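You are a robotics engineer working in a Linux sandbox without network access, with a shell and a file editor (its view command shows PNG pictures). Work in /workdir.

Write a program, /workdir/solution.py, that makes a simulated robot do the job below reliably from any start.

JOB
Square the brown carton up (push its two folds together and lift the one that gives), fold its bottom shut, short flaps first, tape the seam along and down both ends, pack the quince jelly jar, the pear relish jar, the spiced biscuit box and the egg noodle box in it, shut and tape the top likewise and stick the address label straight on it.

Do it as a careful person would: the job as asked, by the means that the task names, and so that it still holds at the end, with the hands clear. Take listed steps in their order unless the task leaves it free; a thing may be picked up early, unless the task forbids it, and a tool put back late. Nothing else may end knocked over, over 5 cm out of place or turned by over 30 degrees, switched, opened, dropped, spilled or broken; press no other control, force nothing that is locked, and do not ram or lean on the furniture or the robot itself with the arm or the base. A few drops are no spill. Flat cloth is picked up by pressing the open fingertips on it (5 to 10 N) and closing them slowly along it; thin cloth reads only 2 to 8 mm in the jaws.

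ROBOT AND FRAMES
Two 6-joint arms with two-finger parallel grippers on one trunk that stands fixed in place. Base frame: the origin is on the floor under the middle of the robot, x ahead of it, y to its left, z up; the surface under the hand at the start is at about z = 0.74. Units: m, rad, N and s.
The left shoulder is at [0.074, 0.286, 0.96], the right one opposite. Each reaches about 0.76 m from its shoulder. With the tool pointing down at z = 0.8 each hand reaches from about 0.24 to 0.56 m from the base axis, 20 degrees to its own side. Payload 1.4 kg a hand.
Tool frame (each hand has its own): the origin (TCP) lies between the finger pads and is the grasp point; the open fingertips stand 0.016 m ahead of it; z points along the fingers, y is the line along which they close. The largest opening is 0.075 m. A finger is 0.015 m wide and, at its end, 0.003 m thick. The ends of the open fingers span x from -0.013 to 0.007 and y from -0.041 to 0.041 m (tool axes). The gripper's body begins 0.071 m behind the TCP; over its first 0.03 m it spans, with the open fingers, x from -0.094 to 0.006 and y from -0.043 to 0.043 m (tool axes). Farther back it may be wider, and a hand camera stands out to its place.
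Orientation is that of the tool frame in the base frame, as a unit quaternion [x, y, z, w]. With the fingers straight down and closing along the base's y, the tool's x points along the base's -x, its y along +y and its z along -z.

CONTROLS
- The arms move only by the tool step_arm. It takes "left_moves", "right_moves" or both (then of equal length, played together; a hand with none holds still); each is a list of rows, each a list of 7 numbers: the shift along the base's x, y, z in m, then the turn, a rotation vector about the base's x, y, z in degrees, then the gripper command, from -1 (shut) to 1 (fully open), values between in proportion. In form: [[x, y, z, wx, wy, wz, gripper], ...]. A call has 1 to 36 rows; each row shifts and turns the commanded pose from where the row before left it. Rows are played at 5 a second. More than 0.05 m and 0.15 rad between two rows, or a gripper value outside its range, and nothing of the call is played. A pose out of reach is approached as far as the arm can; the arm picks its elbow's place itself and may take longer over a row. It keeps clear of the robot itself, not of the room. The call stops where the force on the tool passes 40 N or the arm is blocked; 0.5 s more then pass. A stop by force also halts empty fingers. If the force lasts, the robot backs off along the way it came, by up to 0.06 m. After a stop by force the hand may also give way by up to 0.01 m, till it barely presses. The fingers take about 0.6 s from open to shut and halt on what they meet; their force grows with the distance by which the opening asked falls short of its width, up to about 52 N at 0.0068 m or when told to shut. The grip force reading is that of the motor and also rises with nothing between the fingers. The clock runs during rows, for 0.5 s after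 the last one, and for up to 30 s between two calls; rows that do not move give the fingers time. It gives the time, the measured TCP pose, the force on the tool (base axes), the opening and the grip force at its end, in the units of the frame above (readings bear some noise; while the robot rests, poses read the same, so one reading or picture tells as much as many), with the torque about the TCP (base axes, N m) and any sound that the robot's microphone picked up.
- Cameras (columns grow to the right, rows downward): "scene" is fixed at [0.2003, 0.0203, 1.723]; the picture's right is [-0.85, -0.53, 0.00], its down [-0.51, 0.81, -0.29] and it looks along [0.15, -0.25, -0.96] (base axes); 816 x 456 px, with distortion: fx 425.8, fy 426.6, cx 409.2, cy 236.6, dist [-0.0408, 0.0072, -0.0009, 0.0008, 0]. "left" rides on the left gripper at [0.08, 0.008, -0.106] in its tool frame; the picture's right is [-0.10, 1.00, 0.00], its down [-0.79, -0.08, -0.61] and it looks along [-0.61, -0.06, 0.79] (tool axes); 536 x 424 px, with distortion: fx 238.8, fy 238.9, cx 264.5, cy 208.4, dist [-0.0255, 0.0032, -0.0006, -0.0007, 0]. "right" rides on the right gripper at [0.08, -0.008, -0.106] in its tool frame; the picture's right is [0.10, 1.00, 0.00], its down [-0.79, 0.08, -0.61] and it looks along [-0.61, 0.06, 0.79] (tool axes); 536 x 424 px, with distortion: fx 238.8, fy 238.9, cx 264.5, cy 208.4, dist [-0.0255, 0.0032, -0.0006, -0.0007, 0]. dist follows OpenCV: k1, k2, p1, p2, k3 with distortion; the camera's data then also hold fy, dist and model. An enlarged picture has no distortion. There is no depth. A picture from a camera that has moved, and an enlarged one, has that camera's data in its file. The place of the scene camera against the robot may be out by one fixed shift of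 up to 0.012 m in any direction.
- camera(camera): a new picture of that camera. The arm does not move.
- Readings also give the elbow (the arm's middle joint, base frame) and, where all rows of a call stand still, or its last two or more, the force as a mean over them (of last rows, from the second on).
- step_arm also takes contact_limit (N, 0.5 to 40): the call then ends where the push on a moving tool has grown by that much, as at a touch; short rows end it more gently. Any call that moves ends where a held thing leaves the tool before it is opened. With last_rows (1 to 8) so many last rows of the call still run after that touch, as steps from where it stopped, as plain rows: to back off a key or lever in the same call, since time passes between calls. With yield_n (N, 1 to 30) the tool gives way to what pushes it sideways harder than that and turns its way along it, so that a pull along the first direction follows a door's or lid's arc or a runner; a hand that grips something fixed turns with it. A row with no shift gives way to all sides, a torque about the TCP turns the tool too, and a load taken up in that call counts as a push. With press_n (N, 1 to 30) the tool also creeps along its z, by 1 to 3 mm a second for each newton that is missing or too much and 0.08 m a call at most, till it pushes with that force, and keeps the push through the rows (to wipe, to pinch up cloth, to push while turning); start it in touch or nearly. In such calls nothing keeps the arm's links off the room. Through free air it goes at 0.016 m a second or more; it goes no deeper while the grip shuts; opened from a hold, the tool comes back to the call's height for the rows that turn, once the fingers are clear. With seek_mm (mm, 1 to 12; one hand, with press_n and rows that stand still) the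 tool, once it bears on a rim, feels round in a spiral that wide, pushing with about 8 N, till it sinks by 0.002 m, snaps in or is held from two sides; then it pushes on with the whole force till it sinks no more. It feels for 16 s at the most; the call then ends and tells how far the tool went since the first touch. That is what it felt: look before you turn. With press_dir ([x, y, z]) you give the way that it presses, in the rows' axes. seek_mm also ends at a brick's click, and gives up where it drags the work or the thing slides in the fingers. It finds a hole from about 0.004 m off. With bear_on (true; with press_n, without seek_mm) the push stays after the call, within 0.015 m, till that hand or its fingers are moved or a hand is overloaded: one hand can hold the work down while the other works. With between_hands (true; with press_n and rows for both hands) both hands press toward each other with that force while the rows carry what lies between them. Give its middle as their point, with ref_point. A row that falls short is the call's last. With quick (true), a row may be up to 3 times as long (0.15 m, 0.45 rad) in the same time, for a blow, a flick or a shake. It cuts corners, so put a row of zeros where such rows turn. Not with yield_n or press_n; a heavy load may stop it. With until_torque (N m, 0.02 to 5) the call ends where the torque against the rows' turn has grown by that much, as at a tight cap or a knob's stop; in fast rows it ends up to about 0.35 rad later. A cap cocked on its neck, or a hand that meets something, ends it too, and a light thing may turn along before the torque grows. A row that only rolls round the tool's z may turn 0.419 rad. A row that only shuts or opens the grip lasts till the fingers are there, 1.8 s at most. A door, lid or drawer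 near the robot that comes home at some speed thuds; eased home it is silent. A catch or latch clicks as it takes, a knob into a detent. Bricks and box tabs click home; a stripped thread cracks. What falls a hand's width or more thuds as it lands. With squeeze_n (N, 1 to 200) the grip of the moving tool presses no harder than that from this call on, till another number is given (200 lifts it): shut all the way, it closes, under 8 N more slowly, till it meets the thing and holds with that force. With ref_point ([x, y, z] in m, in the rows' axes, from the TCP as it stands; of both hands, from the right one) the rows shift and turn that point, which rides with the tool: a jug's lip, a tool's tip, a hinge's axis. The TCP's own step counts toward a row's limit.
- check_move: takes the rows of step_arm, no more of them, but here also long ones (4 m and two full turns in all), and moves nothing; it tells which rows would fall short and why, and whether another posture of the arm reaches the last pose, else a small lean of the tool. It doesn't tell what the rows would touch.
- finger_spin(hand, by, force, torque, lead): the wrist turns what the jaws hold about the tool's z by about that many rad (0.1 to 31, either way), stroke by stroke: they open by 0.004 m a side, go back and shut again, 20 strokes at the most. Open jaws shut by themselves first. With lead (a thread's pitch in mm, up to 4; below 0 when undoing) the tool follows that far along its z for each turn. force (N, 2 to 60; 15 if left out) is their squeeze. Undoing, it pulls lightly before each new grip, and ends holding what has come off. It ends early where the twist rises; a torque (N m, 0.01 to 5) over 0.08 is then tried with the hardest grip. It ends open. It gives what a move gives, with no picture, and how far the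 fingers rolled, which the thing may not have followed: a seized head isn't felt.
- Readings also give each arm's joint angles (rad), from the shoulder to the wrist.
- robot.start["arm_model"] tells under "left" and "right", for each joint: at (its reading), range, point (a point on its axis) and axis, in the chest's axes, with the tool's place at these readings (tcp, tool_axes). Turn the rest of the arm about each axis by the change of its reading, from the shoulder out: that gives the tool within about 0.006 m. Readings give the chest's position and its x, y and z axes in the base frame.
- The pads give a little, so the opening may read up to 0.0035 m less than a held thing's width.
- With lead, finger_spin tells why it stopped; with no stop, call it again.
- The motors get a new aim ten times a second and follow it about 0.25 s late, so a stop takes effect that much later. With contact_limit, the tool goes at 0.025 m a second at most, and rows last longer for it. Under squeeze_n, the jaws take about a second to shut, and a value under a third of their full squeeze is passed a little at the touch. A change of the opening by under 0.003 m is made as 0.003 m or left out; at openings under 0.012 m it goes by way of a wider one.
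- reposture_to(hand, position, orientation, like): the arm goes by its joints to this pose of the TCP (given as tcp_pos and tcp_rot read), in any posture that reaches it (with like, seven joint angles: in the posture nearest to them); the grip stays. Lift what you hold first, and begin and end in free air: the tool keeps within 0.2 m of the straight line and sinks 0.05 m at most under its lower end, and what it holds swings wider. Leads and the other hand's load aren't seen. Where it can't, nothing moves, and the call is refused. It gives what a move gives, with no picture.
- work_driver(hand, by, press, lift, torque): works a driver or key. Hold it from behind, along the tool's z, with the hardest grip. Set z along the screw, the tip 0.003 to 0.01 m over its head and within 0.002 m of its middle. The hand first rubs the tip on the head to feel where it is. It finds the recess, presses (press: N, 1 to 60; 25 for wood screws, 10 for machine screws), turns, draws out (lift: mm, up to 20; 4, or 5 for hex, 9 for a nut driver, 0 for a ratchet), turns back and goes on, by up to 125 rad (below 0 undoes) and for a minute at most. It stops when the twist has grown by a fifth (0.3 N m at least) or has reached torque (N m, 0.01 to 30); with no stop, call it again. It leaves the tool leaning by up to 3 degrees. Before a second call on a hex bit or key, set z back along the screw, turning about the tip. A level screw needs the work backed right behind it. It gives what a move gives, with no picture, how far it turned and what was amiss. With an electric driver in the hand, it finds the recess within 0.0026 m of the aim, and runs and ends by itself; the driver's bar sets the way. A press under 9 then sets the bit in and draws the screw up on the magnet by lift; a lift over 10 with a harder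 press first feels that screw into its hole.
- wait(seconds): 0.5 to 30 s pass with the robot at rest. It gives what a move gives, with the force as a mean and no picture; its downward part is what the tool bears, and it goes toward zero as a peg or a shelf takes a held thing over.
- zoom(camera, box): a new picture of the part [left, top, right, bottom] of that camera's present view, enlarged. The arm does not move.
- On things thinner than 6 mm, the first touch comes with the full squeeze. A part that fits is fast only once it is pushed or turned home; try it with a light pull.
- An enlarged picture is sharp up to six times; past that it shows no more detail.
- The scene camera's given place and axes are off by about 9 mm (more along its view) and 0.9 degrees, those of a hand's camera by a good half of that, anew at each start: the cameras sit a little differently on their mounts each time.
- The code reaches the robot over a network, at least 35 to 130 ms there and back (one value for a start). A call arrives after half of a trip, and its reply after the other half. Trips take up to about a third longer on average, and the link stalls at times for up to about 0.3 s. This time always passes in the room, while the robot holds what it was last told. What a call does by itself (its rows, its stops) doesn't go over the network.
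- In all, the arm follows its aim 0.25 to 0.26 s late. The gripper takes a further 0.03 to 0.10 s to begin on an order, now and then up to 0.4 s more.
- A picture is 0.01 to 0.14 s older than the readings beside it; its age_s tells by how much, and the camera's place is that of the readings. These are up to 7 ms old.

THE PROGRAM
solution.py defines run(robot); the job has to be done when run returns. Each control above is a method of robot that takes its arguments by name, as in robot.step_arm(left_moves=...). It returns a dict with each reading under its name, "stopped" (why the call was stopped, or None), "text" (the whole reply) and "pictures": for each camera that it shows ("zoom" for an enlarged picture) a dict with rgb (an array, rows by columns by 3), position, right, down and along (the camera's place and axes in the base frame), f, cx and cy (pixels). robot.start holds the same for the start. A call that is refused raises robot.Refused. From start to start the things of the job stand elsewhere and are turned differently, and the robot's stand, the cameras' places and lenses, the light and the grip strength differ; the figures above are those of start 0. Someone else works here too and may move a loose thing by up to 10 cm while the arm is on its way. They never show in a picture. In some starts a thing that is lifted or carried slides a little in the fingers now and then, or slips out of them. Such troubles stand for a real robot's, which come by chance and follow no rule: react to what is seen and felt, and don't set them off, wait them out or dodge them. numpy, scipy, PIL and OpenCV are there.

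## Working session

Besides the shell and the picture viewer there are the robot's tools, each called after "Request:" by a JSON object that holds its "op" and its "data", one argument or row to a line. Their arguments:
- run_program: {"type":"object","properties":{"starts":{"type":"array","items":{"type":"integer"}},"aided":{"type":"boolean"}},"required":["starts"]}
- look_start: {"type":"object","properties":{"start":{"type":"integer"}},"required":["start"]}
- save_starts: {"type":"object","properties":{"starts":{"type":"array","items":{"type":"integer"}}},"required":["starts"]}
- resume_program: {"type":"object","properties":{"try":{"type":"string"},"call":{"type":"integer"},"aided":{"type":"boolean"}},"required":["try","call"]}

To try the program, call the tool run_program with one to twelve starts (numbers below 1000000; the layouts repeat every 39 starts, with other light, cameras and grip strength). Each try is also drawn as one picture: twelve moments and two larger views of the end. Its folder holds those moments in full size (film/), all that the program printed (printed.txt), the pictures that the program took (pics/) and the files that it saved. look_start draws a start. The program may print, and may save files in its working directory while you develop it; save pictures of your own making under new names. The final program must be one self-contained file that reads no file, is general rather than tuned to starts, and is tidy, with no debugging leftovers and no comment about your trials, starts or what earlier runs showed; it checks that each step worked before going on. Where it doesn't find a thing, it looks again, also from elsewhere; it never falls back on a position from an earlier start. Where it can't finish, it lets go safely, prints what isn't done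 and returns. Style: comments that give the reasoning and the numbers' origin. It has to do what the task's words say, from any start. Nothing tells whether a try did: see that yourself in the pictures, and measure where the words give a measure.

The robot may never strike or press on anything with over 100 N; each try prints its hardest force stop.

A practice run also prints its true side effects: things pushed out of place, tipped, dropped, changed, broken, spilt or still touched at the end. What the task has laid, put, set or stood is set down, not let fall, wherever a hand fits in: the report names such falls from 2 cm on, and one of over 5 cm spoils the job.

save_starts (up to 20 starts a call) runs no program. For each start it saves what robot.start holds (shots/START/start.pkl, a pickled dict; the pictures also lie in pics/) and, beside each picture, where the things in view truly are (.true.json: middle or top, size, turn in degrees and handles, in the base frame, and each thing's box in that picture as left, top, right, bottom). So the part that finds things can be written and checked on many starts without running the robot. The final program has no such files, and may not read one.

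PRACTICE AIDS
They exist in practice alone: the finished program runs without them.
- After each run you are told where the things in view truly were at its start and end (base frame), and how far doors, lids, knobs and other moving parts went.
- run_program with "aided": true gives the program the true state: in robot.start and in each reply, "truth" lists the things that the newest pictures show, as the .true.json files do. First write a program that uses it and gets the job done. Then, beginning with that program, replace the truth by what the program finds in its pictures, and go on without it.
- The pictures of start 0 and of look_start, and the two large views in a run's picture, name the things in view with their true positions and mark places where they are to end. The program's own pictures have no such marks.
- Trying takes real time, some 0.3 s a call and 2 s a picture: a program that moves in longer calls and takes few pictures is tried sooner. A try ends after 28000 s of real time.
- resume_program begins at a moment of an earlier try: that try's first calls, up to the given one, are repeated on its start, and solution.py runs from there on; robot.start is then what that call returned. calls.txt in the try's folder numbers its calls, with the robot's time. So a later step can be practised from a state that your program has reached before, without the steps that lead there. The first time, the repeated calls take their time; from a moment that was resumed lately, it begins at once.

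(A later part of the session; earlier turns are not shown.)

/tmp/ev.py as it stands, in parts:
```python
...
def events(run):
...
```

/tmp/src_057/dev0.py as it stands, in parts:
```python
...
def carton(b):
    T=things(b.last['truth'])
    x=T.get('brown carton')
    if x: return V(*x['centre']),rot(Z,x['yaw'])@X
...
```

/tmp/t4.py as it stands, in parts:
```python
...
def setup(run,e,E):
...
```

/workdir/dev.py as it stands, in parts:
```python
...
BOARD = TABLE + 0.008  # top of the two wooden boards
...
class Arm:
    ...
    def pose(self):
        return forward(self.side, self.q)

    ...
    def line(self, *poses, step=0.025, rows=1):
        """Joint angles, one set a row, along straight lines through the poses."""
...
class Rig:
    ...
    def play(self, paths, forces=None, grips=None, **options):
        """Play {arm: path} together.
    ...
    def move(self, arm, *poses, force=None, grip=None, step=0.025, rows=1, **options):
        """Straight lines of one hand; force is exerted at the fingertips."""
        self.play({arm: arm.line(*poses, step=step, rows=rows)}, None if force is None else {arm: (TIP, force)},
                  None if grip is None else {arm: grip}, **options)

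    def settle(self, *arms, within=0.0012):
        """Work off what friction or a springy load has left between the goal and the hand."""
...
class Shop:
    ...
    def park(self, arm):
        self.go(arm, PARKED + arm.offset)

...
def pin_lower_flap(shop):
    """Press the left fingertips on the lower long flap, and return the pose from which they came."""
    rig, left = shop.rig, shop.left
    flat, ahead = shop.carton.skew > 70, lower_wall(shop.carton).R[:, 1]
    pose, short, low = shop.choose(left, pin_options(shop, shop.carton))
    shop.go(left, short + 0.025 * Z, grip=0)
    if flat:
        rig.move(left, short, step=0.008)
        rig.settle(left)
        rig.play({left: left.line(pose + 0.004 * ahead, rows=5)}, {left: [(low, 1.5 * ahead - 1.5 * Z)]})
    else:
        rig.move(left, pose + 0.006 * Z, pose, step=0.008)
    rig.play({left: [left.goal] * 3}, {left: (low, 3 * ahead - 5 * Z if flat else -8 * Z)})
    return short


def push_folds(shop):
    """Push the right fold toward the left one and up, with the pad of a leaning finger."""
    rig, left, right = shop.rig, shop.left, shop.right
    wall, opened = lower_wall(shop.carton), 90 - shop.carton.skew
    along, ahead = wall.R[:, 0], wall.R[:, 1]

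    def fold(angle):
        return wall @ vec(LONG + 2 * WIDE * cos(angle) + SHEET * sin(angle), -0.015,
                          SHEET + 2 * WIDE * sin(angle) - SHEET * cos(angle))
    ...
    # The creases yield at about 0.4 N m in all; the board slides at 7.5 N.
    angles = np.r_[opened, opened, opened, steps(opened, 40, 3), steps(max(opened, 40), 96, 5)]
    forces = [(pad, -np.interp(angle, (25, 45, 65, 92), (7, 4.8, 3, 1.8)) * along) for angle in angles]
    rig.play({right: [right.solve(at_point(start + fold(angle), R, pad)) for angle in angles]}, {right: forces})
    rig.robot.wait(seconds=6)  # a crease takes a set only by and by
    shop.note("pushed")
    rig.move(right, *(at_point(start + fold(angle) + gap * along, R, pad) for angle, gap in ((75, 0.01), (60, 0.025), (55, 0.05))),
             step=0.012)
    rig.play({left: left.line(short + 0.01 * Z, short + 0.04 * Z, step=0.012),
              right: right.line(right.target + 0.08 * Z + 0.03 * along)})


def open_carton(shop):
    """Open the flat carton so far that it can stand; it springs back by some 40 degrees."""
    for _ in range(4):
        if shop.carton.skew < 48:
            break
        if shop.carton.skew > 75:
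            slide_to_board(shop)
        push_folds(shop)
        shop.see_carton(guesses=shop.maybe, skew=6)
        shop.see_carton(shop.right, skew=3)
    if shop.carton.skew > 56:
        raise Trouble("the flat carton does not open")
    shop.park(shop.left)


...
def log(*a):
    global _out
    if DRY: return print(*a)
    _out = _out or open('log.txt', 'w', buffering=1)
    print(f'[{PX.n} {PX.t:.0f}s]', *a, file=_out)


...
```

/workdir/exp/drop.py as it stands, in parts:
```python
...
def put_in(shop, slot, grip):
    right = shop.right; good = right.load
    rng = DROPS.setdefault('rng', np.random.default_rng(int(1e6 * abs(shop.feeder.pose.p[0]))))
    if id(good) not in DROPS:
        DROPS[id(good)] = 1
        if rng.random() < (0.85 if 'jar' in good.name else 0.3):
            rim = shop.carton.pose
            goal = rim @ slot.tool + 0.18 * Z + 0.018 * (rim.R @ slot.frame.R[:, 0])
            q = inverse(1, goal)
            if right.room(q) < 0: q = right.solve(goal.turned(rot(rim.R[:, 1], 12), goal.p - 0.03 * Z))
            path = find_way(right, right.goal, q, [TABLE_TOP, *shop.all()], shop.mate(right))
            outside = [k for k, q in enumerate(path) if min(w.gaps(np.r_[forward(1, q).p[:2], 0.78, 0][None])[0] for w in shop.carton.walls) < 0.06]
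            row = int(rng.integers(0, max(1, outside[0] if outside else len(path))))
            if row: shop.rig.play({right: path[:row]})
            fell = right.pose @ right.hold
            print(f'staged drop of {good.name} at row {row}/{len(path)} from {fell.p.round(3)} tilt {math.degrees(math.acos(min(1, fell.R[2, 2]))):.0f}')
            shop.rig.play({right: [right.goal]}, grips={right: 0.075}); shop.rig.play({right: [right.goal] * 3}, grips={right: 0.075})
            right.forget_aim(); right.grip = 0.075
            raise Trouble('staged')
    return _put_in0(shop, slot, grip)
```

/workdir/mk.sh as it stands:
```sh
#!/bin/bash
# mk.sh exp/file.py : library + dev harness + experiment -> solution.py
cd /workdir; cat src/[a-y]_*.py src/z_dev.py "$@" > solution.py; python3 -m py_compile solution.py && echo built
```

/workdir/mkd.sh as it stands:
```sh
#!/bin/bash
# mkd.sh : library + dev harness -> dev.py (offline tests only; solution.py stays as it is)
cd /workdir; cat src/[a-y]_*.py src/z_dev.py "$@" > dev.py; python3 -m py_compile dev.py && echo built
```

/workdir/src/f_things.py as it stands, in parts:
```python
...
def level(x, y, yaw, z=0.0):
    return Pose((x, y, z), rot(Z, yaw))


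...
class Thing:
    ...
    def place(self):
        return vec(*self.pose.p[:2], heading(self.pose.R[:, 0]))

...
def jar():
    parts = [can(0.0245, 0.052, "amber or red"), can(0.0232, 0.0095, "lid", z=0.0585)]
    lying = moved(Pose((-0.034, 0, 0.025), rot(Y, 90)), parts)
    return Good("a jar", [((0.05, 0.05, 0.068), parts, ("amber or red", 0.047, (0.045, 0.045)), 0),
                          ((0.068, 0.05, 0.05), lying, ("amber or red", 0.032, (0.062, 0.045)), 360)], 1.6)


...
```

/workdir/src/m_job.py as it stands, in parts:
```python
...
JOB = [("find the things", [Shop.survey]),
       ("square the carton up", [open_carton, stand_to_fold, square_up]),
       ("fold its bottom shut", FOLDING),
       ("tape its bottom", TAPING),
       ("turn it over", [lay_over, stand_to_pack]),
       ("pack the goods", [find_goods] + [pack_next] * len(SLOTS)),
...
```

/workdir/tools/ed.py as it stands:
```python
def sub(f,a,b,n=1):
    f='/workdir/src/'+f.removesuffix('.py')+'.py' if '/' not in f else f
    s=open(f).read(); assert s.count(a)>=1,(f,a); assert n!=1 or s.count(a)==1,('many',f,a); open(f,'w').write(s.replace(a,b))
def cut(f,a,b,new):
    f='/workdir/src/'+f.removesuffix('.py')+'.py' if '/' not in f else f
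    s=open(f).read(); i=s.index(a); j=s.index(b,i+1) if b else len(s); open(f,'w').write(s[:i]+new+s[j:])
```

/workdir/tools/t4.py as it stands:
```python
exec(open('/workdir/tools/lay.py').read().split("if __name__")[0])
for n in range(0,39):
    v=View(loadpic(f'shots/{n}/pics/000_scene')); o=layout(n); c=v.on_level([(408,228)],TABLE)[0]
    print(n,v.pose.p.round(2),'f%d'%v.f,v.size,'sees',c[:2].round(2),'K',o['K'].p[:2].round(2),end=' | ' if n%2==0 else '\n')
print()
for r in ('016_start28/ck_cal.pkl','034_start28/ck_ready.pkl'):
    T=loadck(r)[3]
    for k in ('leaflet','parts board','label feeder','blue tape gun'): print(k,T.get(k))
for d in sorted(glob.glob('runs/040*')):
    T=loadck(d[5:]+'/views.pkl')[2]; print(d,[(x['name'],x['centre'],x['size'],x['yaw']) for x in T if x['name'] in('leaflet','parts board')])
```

```bash
cd /workdir; grep -v "FIND\|face:\|slide_to_board\|carton_moved" runs/059_start50/log.txt | awk '/ck open_carton/{print; exit} {print}' | tail -14 | cut -c1-210; echo; for d in runs/059_start* runs/056_start*; do echo "$(basename $d) $(grep -v 'FIND\|face:' $d/log.txt | awk '/ck open_carton/{exit} {print}' | grep 'NOTE pushed\|pin_lower' | head -2 | sed 's/^\[[^]]*\]//; s/#[0-9/]* //; s/[0-9.]*s .*<pin.*//; s/w=0.0000//; s/w=0.07.*//' | tr '\n' ' ') n=$(awk '/ck open_carton/{exit} /NOTE pushed/{n++} END{print n}' $d/log.txt)"; done | cut -c1-220; ls runs/059_start50/k0*pushed*
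```

```text
[524 802s] SEE q=0.64 n=3 0s d=[-0. -0.] p=[ 0.448 -0.247  0.746] yaw=-80.1 skew=87.8 folds=[-2, 4, 6, -2] |  <open_carton:1723>
[596 866s] choose r 1.39 #6/8 az=47 tilt=36 x=[-0.8 -0.2 -0.5] 0.0s  <push_folds:1691>
[605 878s] SEE q=0.59 n=3 0s d=[-2. 16.] p=[ 0.444 -0.246  0.745] yaw=-79.5 skew=88.4 folds=[-2, 4, 6, -2] |  <push_folds:1698>
[605 878s] choose l 0.51 #113/301 az=-19 tilt=35 x=[0.6 0.8 0.2] 0.1s s0:touch7 0.006, s1:chest+12 0.013, s1:mate 0.013 <pin_lower_flap:1661>
[615 901s] NOTE pushed  l: F=[ 2.6  1.  -4.4] err=[ 0. -1. -1.] w=0.0000 r: F=[-1.3  5.7 -1.4] err=[ 17. -21.   6.] w=0.0749 
[620 906s] SEE q=0.65 n=3 1s d=[ 9. 17.] p=[ 0.453 -0.229  0.782] yaw=-76.2 skew=54.9 folds=[-2, 4, 6, -2] |  <open_carton:1722>
[623 906s] SEE q=0.66 n=3 0s d=[-0.  0.] p=[ 0.453 -0.229  0.782] yaw=-76.1 skew=55.0 folds=[-2, 4, 6, -2] |  <open_carton:1723>
[623 906s] choose r 1.40 #6/8 az=50 tilt=36 x=[-0.8 -0.2 -0.5] 0.0s  <push_folds:1691>
[632 916s] SEE q=0.65 n=3 0s d=[0. 1.] p=[ 0.453 -0.227  0.784] yaw=-75.9 skew=52.7 folds=[-2, 4, 6, -2] |  <push_folds:1698>
[632 916s] choose l 1.05 #352/768 az=-16 tilt=50 x=[-0.1  0.9 -0.4] 0.3s  <pin_lower_flap:1661>
[638 934s] NOTE pushed  l: F=[ 0.3  0.2 -8.1] err=[-1. -5. -0.] w=0.0000 r: F=[-0.7  1.7  1.2] err=[-2. -2. -5.] w=0.0749 
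[643 940s] SEE q=0.58 n=3 1s d=[-4. 12.] p=[ 0.449 -0.215  0.797] yaw=-76.2 skew=37.1 folds=[-2, 4, 6, -2] |  <open_carton:1722>
[646 940s] SEE q=0.58 n=3 0s d=[0. 0.] p=[ 0.449 -0.215  0.798] yaw=-76.3 skew=36.9 folds=[-2, 4, 6, -2] |  <open_carton:1723>
[648 953s] == ck open_carton

059_start13  choose l 1.16 az=-4 tilt=40 x=[0.2 1.  0.1]   NOTE pushed  l: F=[ 2.2 -0.3 -3.5] err=[ 2.  1. -2.]  r: F=[ 2.1 17.2 -8. ] err=[ 30. -87.  19.]   n=2
059_start16  choose l 0.55 az=-28 tilt=40 x=[0.6 0.8 0.2]   NOTE pushed  l: F=[ 3.1  0.  -4.5] err=[ 1. -2. -3.]  r: F=[-0.2  2.2 -0.7] err=[ 3. -2.  2.]   n=1
059_start19  choose l 1.16 az=2 tilt=40 x=[0.1 1.  0.1]   NOTE pushed  l: F=[ 3.1  0.5 -4.7] err=[-2. -0. -2.]  r: F=[-0.9  1.5  1.6] err=[-2. -1. -3.]   n=1
059_start2  choose l 1.10 az=-16 tilt=35 x=[0.5 0.9 0.1]   NOTE pushed  l: F=[ 4.   0.1 -5.9] err=[-4. -7.  1.]  r: F=[-0.9  1.7  1.1] err=[ 4. -2. -2.]   n=1
059_start24  choose l 0.44 az=-32 tilt=35 x=[0.7 0.7 0.2]   NOTE pushed  l: F=[ 2.8  0.  -5.2] err=[ 3. -3.  2.]  r: F=[-0.7  5.   2. ] err=[  4. -18.  -6.]   n=1
059_start31  choose l 1.09 az=-6 tilt=35 x=[0.3 0.9 0.1]   NOTE pushed  l: F=[ 2.6  0.8 -4.2] err=[ 0. -7. -1.]  r: F=[-0.3  1.2  0.8] err=[1. 2. 1.]   n=1
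059_start35  choose l 1.08 az=15 tilt=35 x=[0.1 1.  0.2]   NOTE pushed  l: F=[ 3.6  0.4 -4.9] err=[-2. -1. -0.]  r: F=[-0.4  1.7  0.3] err=[-0. -1.  0.]   n=1
059_start38  choose l 1.12 az=-17 tilt=35 x=[0.5 0.9 0.1]   NOTE pushed  l: F=[ 2.7 -0.4 -4.3] err=[ 2. -0. -1.]  r: F=[-0.6  1.4  1.5] err=[-0.  1. -1.]   n=1
059_start4  choose l 1.10 az=-4 tilt=35 x=[0.3 0.9 0.2]   NOTE pushed  l: F=[ 0.6  0.4 -2.2] err=[ 4. -1. -2.]  r: F=[-0.1  1.5  0.5] err=[-0.  2.  0.]   n=1
059_start44  choose l 1.17 az=1 tilt=40 x=[0.2 1.  0.2]   NOTE pushed  l: F=[ 2.5  1.3 -4.2] err=[ 0. -8.  0.]  r: F=[-0.3  1.9  0.4] err=[-1. -1. -1.]   n=1
059_start45  choose l 1.17 az=5 tilt=40 x=[0.1 1.  0.2]   NOTE pushed  l: F=[ 1.4  2.6 -3.7] err=[  1. -11.  -1.]  r: F=[-0.5  2.   0.8] err=[ 1. -1. -3.]   n=1
059_start50  choose l 0.41 az=-16 tilt=30 x=[0.6 0.8 0.2]   NOTE pushed  l: F=[ 4.   0.5 -5.7] err=[-7. -3. -1.]  r: F=[ 1.4  7.5 -7.5] err=[ 16. -25.  17.]   n=9
056_start106  choose l 1.17 az=-10 tilt=40 x=[0.4 0.9 0.2]   NOTE pushed  l: F=[ 1.  -0.1 -3.1] err=[ 4.  2. -3.]  r: F=[-0.6 -0.7  1.1] err=[ 2. 11.  3.]   n=2
056_start109  choose l 1.08 az=-6 tilt=35 x=[0.3 0.9 0.1]   NOTE pushed  l: F=[ 3.6  0.6 -4.8] err=[-1. -8. -0.]  r: F=[-0.1  1.8  0.1] err=[2. 1. 1.]   n=1
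056_start114  choose l 1.10 az=-3 tilt=35 x=[0.3 0.9 0.2]   NOTE pushed  l: F=[ 3.4  0.5 -4.2] err=[-3. -5. -3.]  r: F=[-0.9  1.3  2. ] err=[-2. -1. -4.]   n=1
056_start116  choose l 1.12 az=-17 tilt=35 x=[0.5 0.9 0.1]   NOTE pushed  l: F=[ 3.   0.3 -4.6] err=[-1. -5. -1.]  r: F=[-1.2  1.1  2.1] err=[-1.  1. -2.]   n=1
056_start50  choose l 0.23 az=-36 tilt=40 x=[-0.4  0.7 -0.6]   NOTE pushed  l: F=[ 4.1 -0.  -5.9] err=[-5. -0. -0.]  r: F=[ 0.8 15.6 -9.4] err=[ 36. -76.  22.]   n=14
056_start81  choose l 1.09 az=-1 tilt=35 x=[0.2 1.  0.1]   NOTE pushed  l: F=[ 2.1  1.3 -4.5] err=[  5. -12.   2.]  r: F=[0.1 2.1 0.2] err=[-1. -2. -2.]   n=1
056_start82  choose l 1.10 az=-6 tilt=35 x=[0.4 0.9 0.2]   NOTE pushed  l: F=[ 0.6  0.5 -2.5] err=[ 5. -4. -1.]  r: F=[ 0.4  2.2 -0.3] err=[-1.  0.  2.]   n=1
056_start85  choose l 1.09 az=-2 tilt=35 x=[0.2 1.  0.1]   NOTE pushed  l: F=[ 2.1  0.8 -3.7] err=[ 3. -7.  0.]  r: F=[0.3 1.8 0.6] err=[-2.  1. -2.]   n=1
056_start88  choose l 1.09 az=3 tilt=35 x=[0.2 1.  0.1]   NOTE pushed  l: F=[ 2.7  1.2 -3.7] err=[-1. -5. -1.]  r: F=[-0.4  1.6  1. ] err=[-2. -2. -4.]   n=1
056_start91  choose l 1.16 az=-3 tilt=40 x=[0.2 1.  0.1]   NOTE pushed  l: F=[ 1.2  0.7 -2.8] err=[ 4. -4. -1.]  r: F=[-0.6  1.7  1. ] err=[-1. -1. -1.]   n=1
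056_start94  choose l 1.08 az=-18 tilt=50 x=[-0.2  0.8 -0.5]   NOTE pushed  l: F=[ 3.2  0.2 -6.1] err=[-3. -0. -2.]  r: F=[ 3.5 13.1 -9.6] err=[ 35. -69.  34.]   n=2
056_start98  choose l 1.12 az=-5 tilt=35 x=[0.3 0.9 0.1]   NOTE pushed  l: F=[ 0.3  1.4 -2.6] err=[ 6. -4. -0.]  r: F=[-0.3  1.4  1. ] err=[-2.  0. -2.]   n=1
runs/059_start50/k0075_pushed.jpg
runs/059_start50/k0114_pushed.jpg
runs/059_start50/k0153_pushed.jpg
runs/059_start50/k0243_pushed.jpg
runs/059_start50/k0306_pushed.jpg
runs/059_start50/k0397_pushed.jpg
runs/059_start50/k0516_pushed.jpg
runs/059_start50/k0615_pushed.jpg
runs/059_start50/k0638_pushed.jpg
```

```bash
cd /workdir; python3 tools/g.py 2 640 runs/059_start50/k0075_pushed.jpg runs/059_start50/k0243_pushed.jpg runs/059_start50/k0615_pushed.jpg runs/059_start16/k0*_pushed.jpg; sed -n 86,200p src/b_rig.py
```

```text
        return path

    def aim_for(self, q, push):
        """The aim that brings the joints to q while they exert the torques push."""
        moved = q - self.goal
        self.lead = np.clip(self.lead + 8 * moved, -FRICTION / STIFFNESS, FRICTION / STIFFNESS)
        self.slack = float(np.clip(self.slack - moved[0], -PLAY, PLAY))
        self.trim *= np.exp(-np.abs(moved) / 0.15)  # what held in one posture fades in the next
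        if push.any() and not self.load:
            # The robot takes an arm for blocked whose aim, with all its leads, is 0.1 m ahead of it.
            push = push * min(1, 0.07 / norm(forward(self.side, q + push / STIFFNESS).p - forward(self.side, q).p))
        self.goal, self.push = q, push
        torques = push - joint_torques(self.side, q, self.carried)
        aim = q - self.offset - self.sag(q) + torques / STIFFNESS + FLEX * push + self.lead + self.trim
        return forward(self.side, np.clip(aim, RANGE[:, 0] + 0.004, RANGE[:, 1] - 0.004))

    def correct(self):
        """A joint that fell short gets more of a lead; one that overshot is led back."""
        error = self.goal - self.q
        error[np.abs(error) < 0.0006] = 0
        self.trim = np.clip(self.trim + error * (error * self.lead > 0), -0.04, 0.04)
        self.lead = np.where(error == 0, self.lead, np.sign(error) * FRICTION / STIFFNESS)

    def strain(self):
        """Torques that the joints exert on what the hand touches, from how far they trail."""
        aimed = inverse(self.side, self.aim)
        trail = np.zeros(6) if aimed is None else aimed - self.read - self.lead - self.trim
        return trail * STIFFNESS + joint_torques(self.side, self.read, self.carried)


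class Rig:
    """The robot: plays paths of true joint angles and takes pictures with true camera poses."""

    def __init__(self, robot):
        self.robot = robot
        self.left, self.right = self.arms = Arm("left"), Arm("right")
        for arm in self.arms:
            arm.take_reading(robot.start)
            arm.forget_aim()
            arm.adrift = False
            arm.mount = arm.read_pose.inv() @ View(robot.start["pictures"][arm.name]).pose
        self.lenses = {name: View(robot.start["pictures"][name]) for name in ("scene", "left", "right")}
        self.scene_error = Pose()
        self.heard = ""  # the sounds of the last path

    def play(self, paths, forces=None, grips=None, **options):
        """Play {arm: path} together.

        forces maps an arm to the (point in tool axes, force) that it exerts at the path's end,
        or to a list of these, one a row. grips maps an arm to its opening (m) at the end."""
        count = max(map(len, paths.values()))
        tracks = {}
        for arm, path in paths.items():
            force, push0, grip0 = (forces or {}).get(arm), arm.push, arm.grip
            arm.grip = (grips or {}).get(arm, grip0)
            tracks[arm] = [(arm.aim, grip0)]
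            for k in range(count):
                q, share = path[min(k, len(path) - 1)], (k + 1) / count
                if isinstance(force, list):
                    push = joint_torques(arm.side, q, [force[min(k, len(force) - 1)]])
                else:
                    push = (1 - share) * push0 + share * joint_torques(arm.side, q, [force] if force else [])
                tracks[arm].append((arm.aim_for(q, push), grip0 + share * (arm.grip - grip0)))
            arm.aim, arm.force = tracks[arm][-1][0], force[-1] if isinstance(force, list) else force
        rows, self.heard = {arm: [] for arm in paths}, ""
        for k in range(count):
            steps = {arm: (t[k + 1][0].p - t[k][0].p, rotvec(t[k + 1][0].R @ t[k][0].R.T))
                     for arm, t in tracks.items()}
            # A row may be 0.05 m and 0.15 rad long at the most.
            parts = max(1 + int(max(norm(shift) / 0.048, norm(spin) / 0.145)) for shift, spin in steps.values())
            for arm, (shift, spin) in steps.items():
                grip = min(1.0, max(-1.0, 2 * tracks[arm][k + 1][1] / WIDEST - 1))
                rows[arm] += [[*(shift / parts).tolist(), *np.degrees(spin / parts).tolist(), float(grip)]] * parts
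        for first in range(0, len(next(iter(rows.values()))), 36):
            moves = {arm.name + "_moves": r[first:first + 36] for arm, r in rows.items()}
            reply = self.robot.step_arm(**moves, **options)
            self.heard += str(reply.get("heard") or "")
            for arm in self.arms:
                arm.take_reading(reply)
            if reply["stopped"] or "out of reach" in reply["text"]:
                for arm in self.arms if reply["stopped"] else paths:
                    arm.forget_aim()
                raise Stopped(reply["stopped"] or "a pose was out of reach")

    def take_aim(self, arm):
        """Rows are steps from the robot's aim, which a stop leaves only roughly known. A move by the joints sets it anew."""
        try:
            reply = self.robot.reposture_to(hand=arm.name, position=arm.aim.p.tolist(), like=np.insert(arm.read, 2, 0).tolist(),
                                            orientation=Rotation.from_matrix(arm.aim.R).as_quat().tolist())
        except self.robot.Refused:
            return
        for each in self.arms:
            each.take_reading(reply)
        arm.adrift = False
        log('   AIM', arm.name, (arm.strain() / FRICTION).round(1), reply['text'][:100].replace('\n', ' '))

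    def move(self, arm, *poses, force=None, grip=None, step=0.025, rows=1, **options):
        """Straight lines of one hand; force is exerted at the fingertips."""
        self.play({arm: arm.line(*poses, step=step, rows=rows)}, None if force is None else {arm: (TIP, force)},
                  None if grip is None else {arm: grip}, **options)

    def settle(self, *arms, within=0.0012):
        """Work off what friction or a springy load has left between the goal and the hand."""
        for _ in range(3):
            off = [arm for arm in arms if norm(arm.pose.p - arm.target.p) > within]
            if not off:
                return
            for arm in off:
                arm.correct()
            self.play({arm: [arm.goal] * 2 for arm in off}, {arm: arm.force for arm in off})

    def aimed(self, view, arm):
        """The view with its camera's true pose and with the arms that may hide things in it."""
        view.pose = arm.pose @ arm.mount if arm else self.scene_error @ view.pose
        view.postures = [(each, each.q - each.offset, each.width) for each in self.arms]
```

View /workdir/view/m.png

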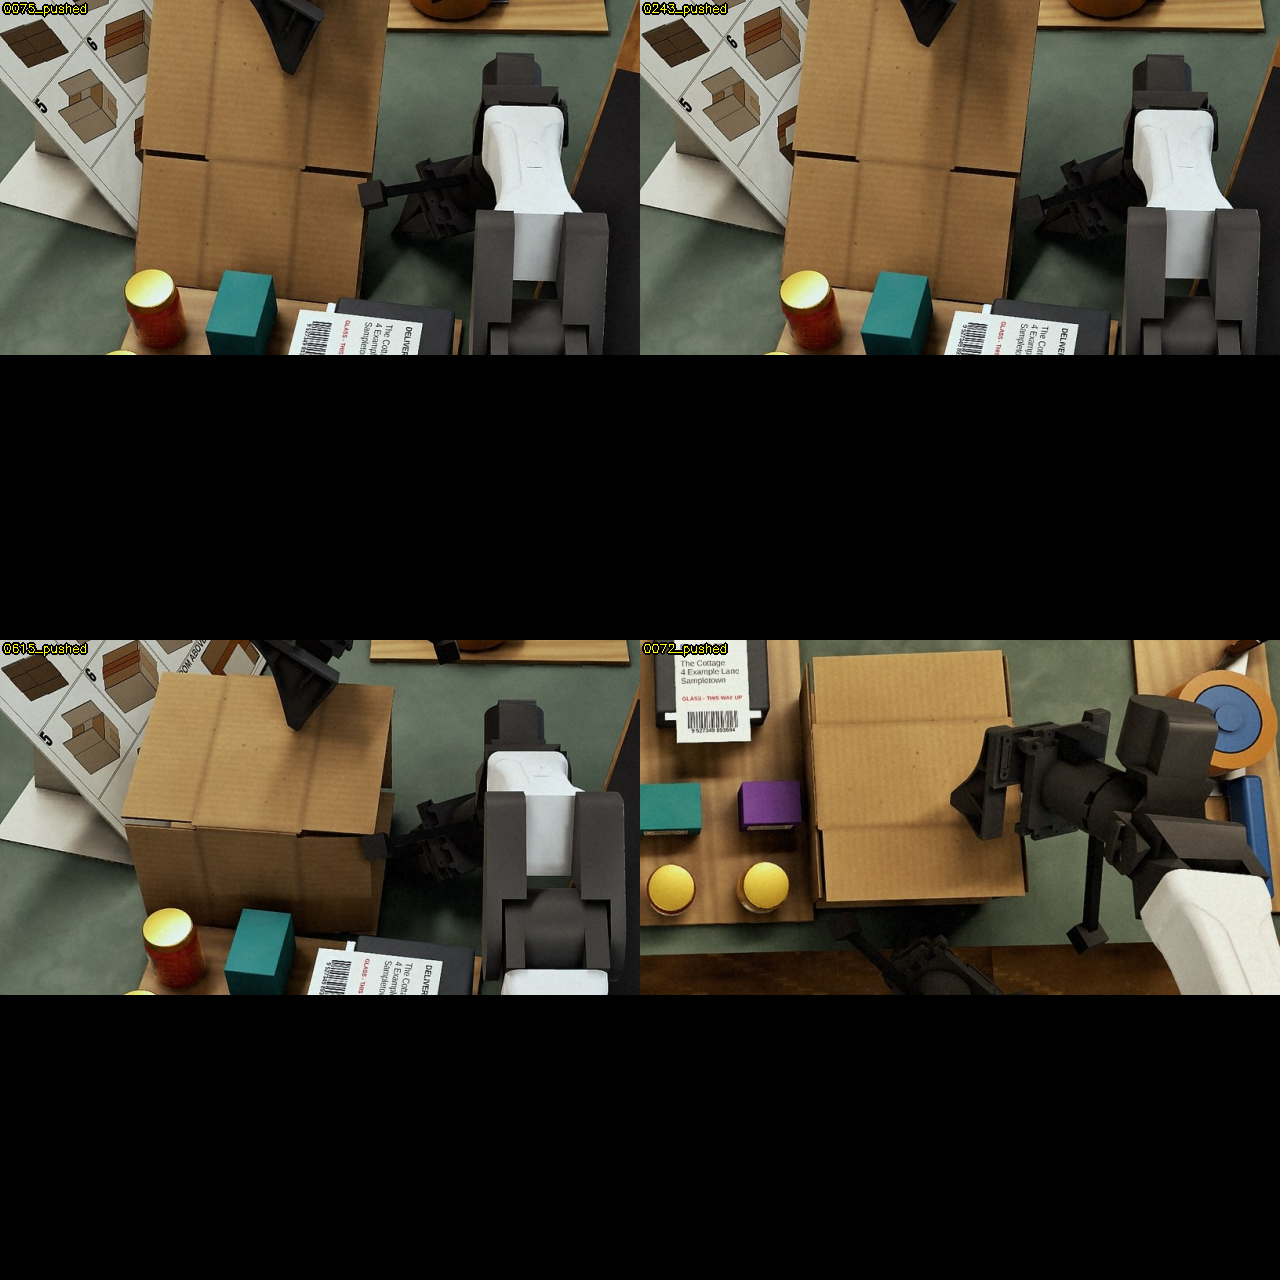

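```bash
cd /workdir; export OMP_NUM_THREADS=1; python3 - <<'EOF'
exec(open('/workdir/tools/ed.py').read())
cut('h_square','''    if flat:
        rig.move(left, short, step=0.008)''','''def push_folds''','''    if not flat:
        rig.move(left, pose + 0.006 * Z, pose, step=0.008)
        rig.play({left: [left.goal] * 3}, {left: (low, -8 * Z)})
        return short
    rig.move(left, short, step=0.008)
    rig.settle(left)
    # Friction may hold the fingertips short of the edge; they are then aimed farther by as much.
    beyond = 0.004
    for _ in range(3):
        rig.play({left: left.line(pose + beyond * ahead, rows=5)}, {left: [(low, 1.5 * ahead - 1.5 * Z)]})
        rig.play({left: [left.goal] * 3}, {left: (low, 3 * ahead - 5 * Z)})
        lag = (pose.p - left.pose.p) @ ahead
        log('PIN', round(lag, 4))
        if lag < 0.001:
            break
        beyond += lag + 0.004
    return short


''')
sub('h_square','short + 0.01 * Z, short + 0.04 * Z, step=0.012','short + 0.01 * Z, short + 0.025 * Z, step=0.012')
sub('h_square','''        if shop.carton.skew > 75:
''','''        if shop.carton.skew > 75:
            shop.park(shop.left)
''')
s=open('/workdir/exp/drop.py').read()
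s=s.replace("            if row: shop.rig.play","            row *= rng.random() > 0.35\n            if row: shop.rig.play")
s+='''

JOB[:] = JOB[:6]
ATTEMPTS = 4
_fa0 = find_astray
def find_astray(shop, good):
    try: _fa0(shop, good)
    finally:
        log('ASTRAY', good.name, good.astray, good.way, good.pose and good.place.round(3), '| truth',
            [(n.split()[0], x['centre'], round(x.get('yaw', 0)), x.get('tilt')) for n, x in PX.T.items() if (n.endswith('jar') if 'jar' in good.name else good.name[4:] in n)])
'''
open('/workdir/exp/drop2.py','w').write(s)
EOF
./mkd.sh; timeout 250 python3 tools/dry.py 11 6 3 25 2>&1 | tail -9; ./mk.sh exp/drop2.py; python3 tools/mkfinal.py /tmp/f.py
```

```text
built
ok 4 of 4 time 1186
<pin_lower_flap:1707 push_folds:1755> median 1.1 worst 0.52(11) 1.1(25) 1.11(3) 1.19(6)
<take_flap:1825 take_short:1893> median 0.76 worst 0.09(3) 0.09(6) 0.09(11) 0.09(25) 0.68(3)
<press_shorts:2006 fold_shut:2065> median 0.58 worst 0.39(11) 0.58(3) 0.58(3) 0.58(6) 0.58(6)
<take_flap:1825 fold_long:2040> median 1.0 worst 0.47(6) 0.47(11) 0.66(3) 0.74(3) 0.74(6)
<choose_both:2421 lay_over:2527> median 1.23 worst 0.73(11) 1.15(3) 1.32(6) 1.32(25)
relay median 0.8 worst 0.51(25) 0.68(6) 0.8(3) 0.8(6) 0.8(6)
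built
unused globals: []
stored only: []
unused locals edges {'eye'}
3064 lines; longest 151
```

```bash
cd /workdir; export OMP_NUM_THREADS=1; cat > /tmp/t5.py <<'EOF'
exec(open('/tmp/t4.py').read().split("def search")[0])
for run,n in (('059_start24',602),('059_start38',1019),('059_start19',628)):
    E=events(run); e=[x for x in E if x['kind']=='drop' and x['n']==n][0]
    s,views,others=setup(run,e,E); g=jar(); g.pose=level(0.38,-0.05,0,BOARD); g.astray=True
    s.face=lambda *a,**k: None; s.park=lambda *a: None; s.glance=lambda *a: views[-3:]; s.around=lambda t: others; s.lookouts=s.lookouts[:1]
    s.viewpoints=lambda *a: [views]
    try: find_astray(s,g); print(run,'->',g.way,g.place.round(3),g.astray)
    except Trouble as t: print(run,t)
EOF
time python3 /tmp/t5.py | cut -c1-250
```

```text
WAYS 0.5 [(0.55, 0, [0.353, -0.025, 1.879], np.float64(0.15)), (np.float64(0.39), 1, [0.337, -0.027, 229.324], np.float64(0.09))]
WAYS 0.06 [(0.55, 0, [0.353, -0.025, 1.578], np.float64(0.27))]
059_start24 -> 0 [ 0.353 -0.025  0.   ] False
WAYS 0.5 [(np.float64(0.37), 0, [0.495, -0.213, -2.547], np.float64(0.02))]
WAYS 0.06 []
WAYS 0.5 []
059_start38 a jar is not to be seen
WAYS 0.5 [(0.48, 1, [0.372, -0.092, 76.701], np.float64(0.13))]
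WAYS 0.06 []
WAYS 0.5 [(np.float64(0.28), 1, [0.391, 0.196, 262.972], np.float64(0.02))]
WAYS 0.06 []
059_start19 a jar is not to be seen
real	0m26.272s
user	0m25.683s
sys	0m0.436s
```

Request:
{"op": "run_program", "data": {
  "starts": [50,11,13,31,35,44,45,19,24,16,38,4],
  "aided": true
}}

```text
start 50: the program ran to its end; ended at 449 s after 252 calls; force stops 0; side effects: none; picture: runs/060_start50/film.png
truly, at the start (base frame, m): brown carton middle [0.353, -0.291, 0.742], turned -66.0 degrees; quince jelly jar middle [0.517, -0.029, 0.782], turned 101.0 degrees; brown carton inside top [0.312, -0.309, 0.811], turned -66.0 degrees; pear relish jar middle [0.499, 0.065, 0.782], turned 101.0 degrees; spiced biscuit box middle [0.435, -0.05, 0.776], turned 101.0 degrees; egg noodle box middle [0.413, 0.058, 0.781], turned 101.0 degrees; address label middle [0.307, -0.021, 0.823], turned 101.0 degrees; brown carton left wall middle [0.342, -0.266, 0.748], turned to 2.0 degrees (shut 90.0, open 0.0); brown carton left bottom flap middle [0.267, -0.299, 0.748], turned to 0.0 degrees (shut 90.0, open 0.0); brown carton front bottom flap middle [0.275, -0.326, 0.742], turned to 0.0 degrees (shut 90.0, open 0.0); brown carton left top flap middle [0.416, -0.233, 0.748], turned to 0.0 degrees (shut 90.0, open 0.0); brown carton front top flap middle [0.431, -0.257, 0.742], turned to 0.0 degrees (shut 90.0, open 0.0); brown carton back wall middle [0.407, -0.415, 0.75], turned to 178.0 degrees (shut 90.0, open 0.0); brown carton back bottom flap middle [0.329, -0.449, 0.75], turned to 0.0 degrees (shut 90.0, open 0.0); label feeder middle [0.281, -0.026, 0.785], turned 101.0 degrees; brown carton back top flap middle [0.485, -0.381,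 0.75], turned to 0.0 degrees (shut 90.0, open 0.0)
truly, at the end (base frame, m): brown carton middle [0.482, -0.197, 0.742], turned -86.0 degrees; quince jelly jar middle [0.516, -0.026, 0.782], turned 101.0 degrees; brown carton inside top [0.437, -0.2, 0.811], turned -86.0 degrees; pear relish jar middle [0.498, 0.068, 0.782], turned 101.0 degrees; spiced biscuit box middle [0.433, -0.046, 0.776], turned 101.0 degrees; egg noodle box middle [0.413, 0.062, 0.781], turned 101.0 degrees; address label middle [0.306, -0.017, 0.823], turned 101.0 degrees; blue tape gun middle [0.378, -0.659, 0.777], turned 18.0 degrees; parts board middle [0.379, -0.659, 0.744], turned -72.0 degrees; brown carton right bottom flap middle [0.413, -0.365, 0.745], turned to 0.8 degrees (shut 90.0, open 0.0); brown carton back bottom flap middle [0.407, -0.338, 0.751], turned to -0.4 degrees (shut 90.0, open 0.0)
truly, parts that move: brown carton left wall turns from 90 (shut) to 0 (open) degrees: 2 at the start, 2 to 5.2 on the way, 2 at the end; brown carton left bottom flap turns from 90 (shut) to 0 (open) degrees: 0 at the start, -1.3 to 0.5 on the way, -1.3 at the end; brown carton front bottom flap turns from 90 (shut) to 0 (open) degrees: 0 at the start, 0 to 0.7 on the way, 0.2 at the end; brown carton left top flap turns from 90 (shut) to 0 (open) degrees: 0 at the start, 0 to 0 on the way, 0 at the end; brown carton front top flap turns from 90 (shut) to 0 (open) degrees: 0 at the start, -0.2 to 0.2 on the way, 0.2 at the end; brown carton back wall turns from 90 (shut) to 0 (open) degrees: 178 at the start, 174.8 to 178 on the way, 178 at the end; brown carton back bottom flap turns from 90 (shut) to 0 (open) degrees: 0 at the start, -0.4 to 0.3 on the way, -0.4 at the end;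 brown carton back top flap turns from 90 (shut) to 0 (open) degrees: 0 at the start, -1.8 to 0 on the way, -1.3 at the end
open_carton: the left hand cannot reach [ 0.33 -0.21  0.78]
open_carton: the left hand cannot reach [ 0.36 -0.21  0.76]
open_carton: the left hand cannot reach [ 0.37 -0.21  0.76]
open_carton: the left hand cannot reach [ 0.37 -0.21  0.76]
Not done: square the carton up; fold its bottom shut; tape its bottom; turn it over; pack the goods
call 252 t=449

start 11: the program ran to its end; ended at 1189 s after 764 calls; force stops 0; side effects: none; picture: runs/060_start11/film.png
truly, at the start (base frame, m): brown carton middle [0.353, -0.291, 0.742], turned -66.0 degrees; quince jelly jar middle [0.517, -0.029, 0.782], turned 101.0 degrees; brown carton inside top [0.312, -0.309, 0.811], turned -66.0 degrees; pear relish jar middle [0.499, 0.065, 0.782], turned 101.0 degrees; spiced biscuit box middle [0.435, -0.05, 0.776], turned 101.0 degrees; egg noodle box middle [0.413, 0.058, 0.781], turned 101.0 degrees; address label middle [0.307, -0.021, 0.823], turned 101.0 degrees; brown carton left bottom flap middle [0.267, -0.299, 0.748], turned to 0.0 degrees (shut 90.0, open 0.0); brown carton left wall middle [0.342, -0.266, 0.748], turned to 2.0 degrees (shut 90.0, open 0.0); brown carton front bottom flap middle [0.275, -0.326, 0.742], turned to 0.0 degrees (shut 90.0, open 0.0); brown carton left top flap middle [0.416, -0.233, 0.748], turned to 0.0 degrees (shut 90.0, open 0.0); brown carton front top flap middle [0.431, -0.257, 0.742], turned to 0.0 degrees (shut 90.0, open 0.0); brown carton back bottom flap middle [0.329, -0.449, 0.75], turned to 0.0 degrees (shut 90.0, open 0.0); brown carton back wall middle [0.407, -0.415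, 0.75], turned to 178.0 degrees (shut 90.0, open 0.0); brown carton back top flap middle [0.485, -0.381, 0.75], turned to 0.0 degrees (shut 90.0, open 0.0); label feeder middle [0.281, -0.026, 0.785], turned 101.0 degrees
truly, at the end (base frame, m): brown carton middle [0.374, -0.186, 0.792], turned 5.0 degrees; quince jelly jar middle [0.334, -0.223, 0.781], turned 19.0 degrees; brown carton inside top [0.381, -0.255, 0.748], turned 5.0 degrees; pear relish jar middle [0.343, -0.296, 0.781], turned 148.0 degrees; spiced biscuit box middle [0.415, -0.281, 0.775], turned -85.0 degrees; egg noodle box middle [0.407, -0.209, 0.78], turned 5.0 degrees; address label middle [0.306, -0.02, 0.823], turned 101.0 degrees; brown carton back top flap middle [0.386, -0.324, 0.877], turned to 0.8 degrees (shut 90.0, open 0.0); brown carton left top flap middle [0.283, -0.265, 0.874], turned to -1.5 degrees (shut 90.0, open 0.0); brown carton front top flap middle [0.374, -0.187, 0.877], turned to 1.2 degrees (shut 90.0, open 0.0); brown carton right top flap middle [0.477, -0.246, 0.874], turned to -0.0 degrees (shut 90.0, open 0.0); brown carton back wall middle [0.386, -0.325, 0.792], turned to 89.5 degrees (shut 90.0, open 0.0); brown carton left wall middle [0.284, -0.265, 0.792], turned to 90.5 degrees (shut 90.0, open 0.0); brown carton left bottom flap middle [0.318, -0.262, 0.745], turned to 89.8 degrees (shut 90.0, open 0.0); brown carton back bottom flap middle [0.383, -0.29, 0.742], turned to 90.1 degrees (shut 90.0, open 0.0); brown carton right wall middle [0.477, -0.246, 0.792], turned to 90.5 degrees (shut 90.0, open 0.0)
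truly, parts that move: brown carton left bottom flap turns from 90 (shut) to 0 (open) degrees: 0 at the start, 0 to 95.6 on the way, 89.8 at the end; brown carton left wall turns from 90 (shut) to 0 (open) degrees: 2 at the start, 2 to 135 on the way, 90.5 at the end; brown carton front bottom flap turns from 90 (shut) to 0 (open) degrees: 0 at the start, -1 to 90.3 on the way, 90.2 at the end; brown carton left top flap turns from 90 (shut) to 0 (open) degrees: 0 at the start, -2.1 to 0 on the way, -1.5 at the end; brown carton front top flap turns from 90 (shut) to 0 (open) degrees: 0 at the start, -0.9 to 1.6 on the way, 1.2 at the end; brown carton back bottom flap turns from 90 (shut) to 0 (open) degrees: 0 at the start, -0.8 to 90.3 on the way, 90.1 at the end; brown carton back wall turns from 90 (shut) to 0 (open) degrees: 178 at the start, 45 to 178 on the way, 89.5 at the end; brown carton back top flap turns from 90 (shut) to 0 (open) degrees: 0 at the start, -1.1 to 10.6 on the way, 0.8 at the end
staged drop of a jar at row 0/16 from [ 0.414 -0.055  0.805] tilt 1
pack_next: staged
The job is done.
call 764 t=1189

start 13: the program ran to its end; ended at 1437 s after 904 calls; force stops 0; side effects: none; picture: runs/060_start13/film.png
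truly, at the start (base frame, m): brown carton middle [0.51, -0.109, 0.742], turned -105.0 degrees; quince jelly jar middle [0.352, 0.172, 0.782], turned -86.0 degrees; brown carton inside top [0.467, -0.097, 0.811], turned -105.0 degrees; pear relish jar middle [0.358, 0.077, 0.782], turned -86.0 degrees; spiced biscuit box middle [0.436, 0.182, 0.776], turned -86.0 degrees; egg noodle box middle [0.443, 0.072, 0.781], turned -86.0 degrees; address label middle [0.559, 0.137, 0.823], turned -86.0 degrees; brown carton front bottom flap middle [0.428, -0.087, 0.742], turned to 0.0 degrees (shut 90.0, open 0.0); brown carton left bottom flap middle [0.439, -0.061, 0.748], turned to 0.0 degrees (shut 90.0, open 0.0); brown carton back bottom flap middle [0.394, -0.217, 0.75], turned to 0.0 degrees (shut 90.0, open 0.0); brown carton right bottom flap middle [0.39, -0.245, 0.744], turned to -0.0 degrees (shut 90.0, open 0.0); parts board middle [0.484, 0.133, 0.744], turned -86.0 degrees; brown carton left wall middle [0.518, -0.082, 0.748], turned to 2.0 degrees (shut 90.0, open 0.0); brown carton back wall middle [0.476, -0.239, 0.75], turned to 178.0 degrees (shut 90.0, open 0.0); label feeder middle [0.585, 0.139, 0.785], turned -86.0 degrees; brown carton left top flap middle [0.596, -0.103, 0.748], turned to 0.0 degrees (shut 90.0, open 0.0)
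truly, at the end (base frame, m): brown carton middle [0.39, -0.16, 0.792], turned 14.0 degrees; quince jelly jar middle [0.36, -0.202, 0.781], turned 76.0 degrees; brown carton inside top [0.406, -0.227, 0.748], turned 14.0 degrees; pear relish jar middle [0.376, -0.276, 0.781], turned 16.0 degrees; spiced biscuit box middle [0.446, -0.243, 0.775], turned -76.0 degrees; egg noodle box middle [0.429, -0.181, 0.78], turned -166.0 degrees; address label middle [0.559, 0.139, 0.823], turned -87.0 degrees; brown carton back top flap middle [0.421, -0.294, 0.877], turned to 1.0 degrees (shut 90.0, open 0.0); brown carton right top flap middle [0.499, -0.204, 0.874], turned to -0.0 degrees (shut 90.0, open 0.0); brown carton front top flap middle [0.39, -0.16, 0.877], turned to 0.6 degrees (shut 90.0, open 0.0); brown carton left top flap middle [0.311, -0.251, 0.874], turned to -0.7 degrees (shut 90.0, open 0.0); brown carton back wall middle [0.421, -0.295, 0.792], turned to 89.2 degrees (shut 90.0, open 0.0); brown carton right wall middle [0.499, -0.205, 0.792], turned to 90.8 degrees (shut 90.0, open 0.0); brown carton right bottom flap middle [0.466, -0.212, 0.745], turned to 89.8 degrees (shut 90.0, open 0.0); brown carton left wall middle [0.311, -0.251, 0.792], turned to 90.8 degrees (shut 90.0, open 0.0); brown carton back bottom flap middle [0.413, -0.262, 0.742], turned to 90.1 degrees (shut 90.0, open 0.0)
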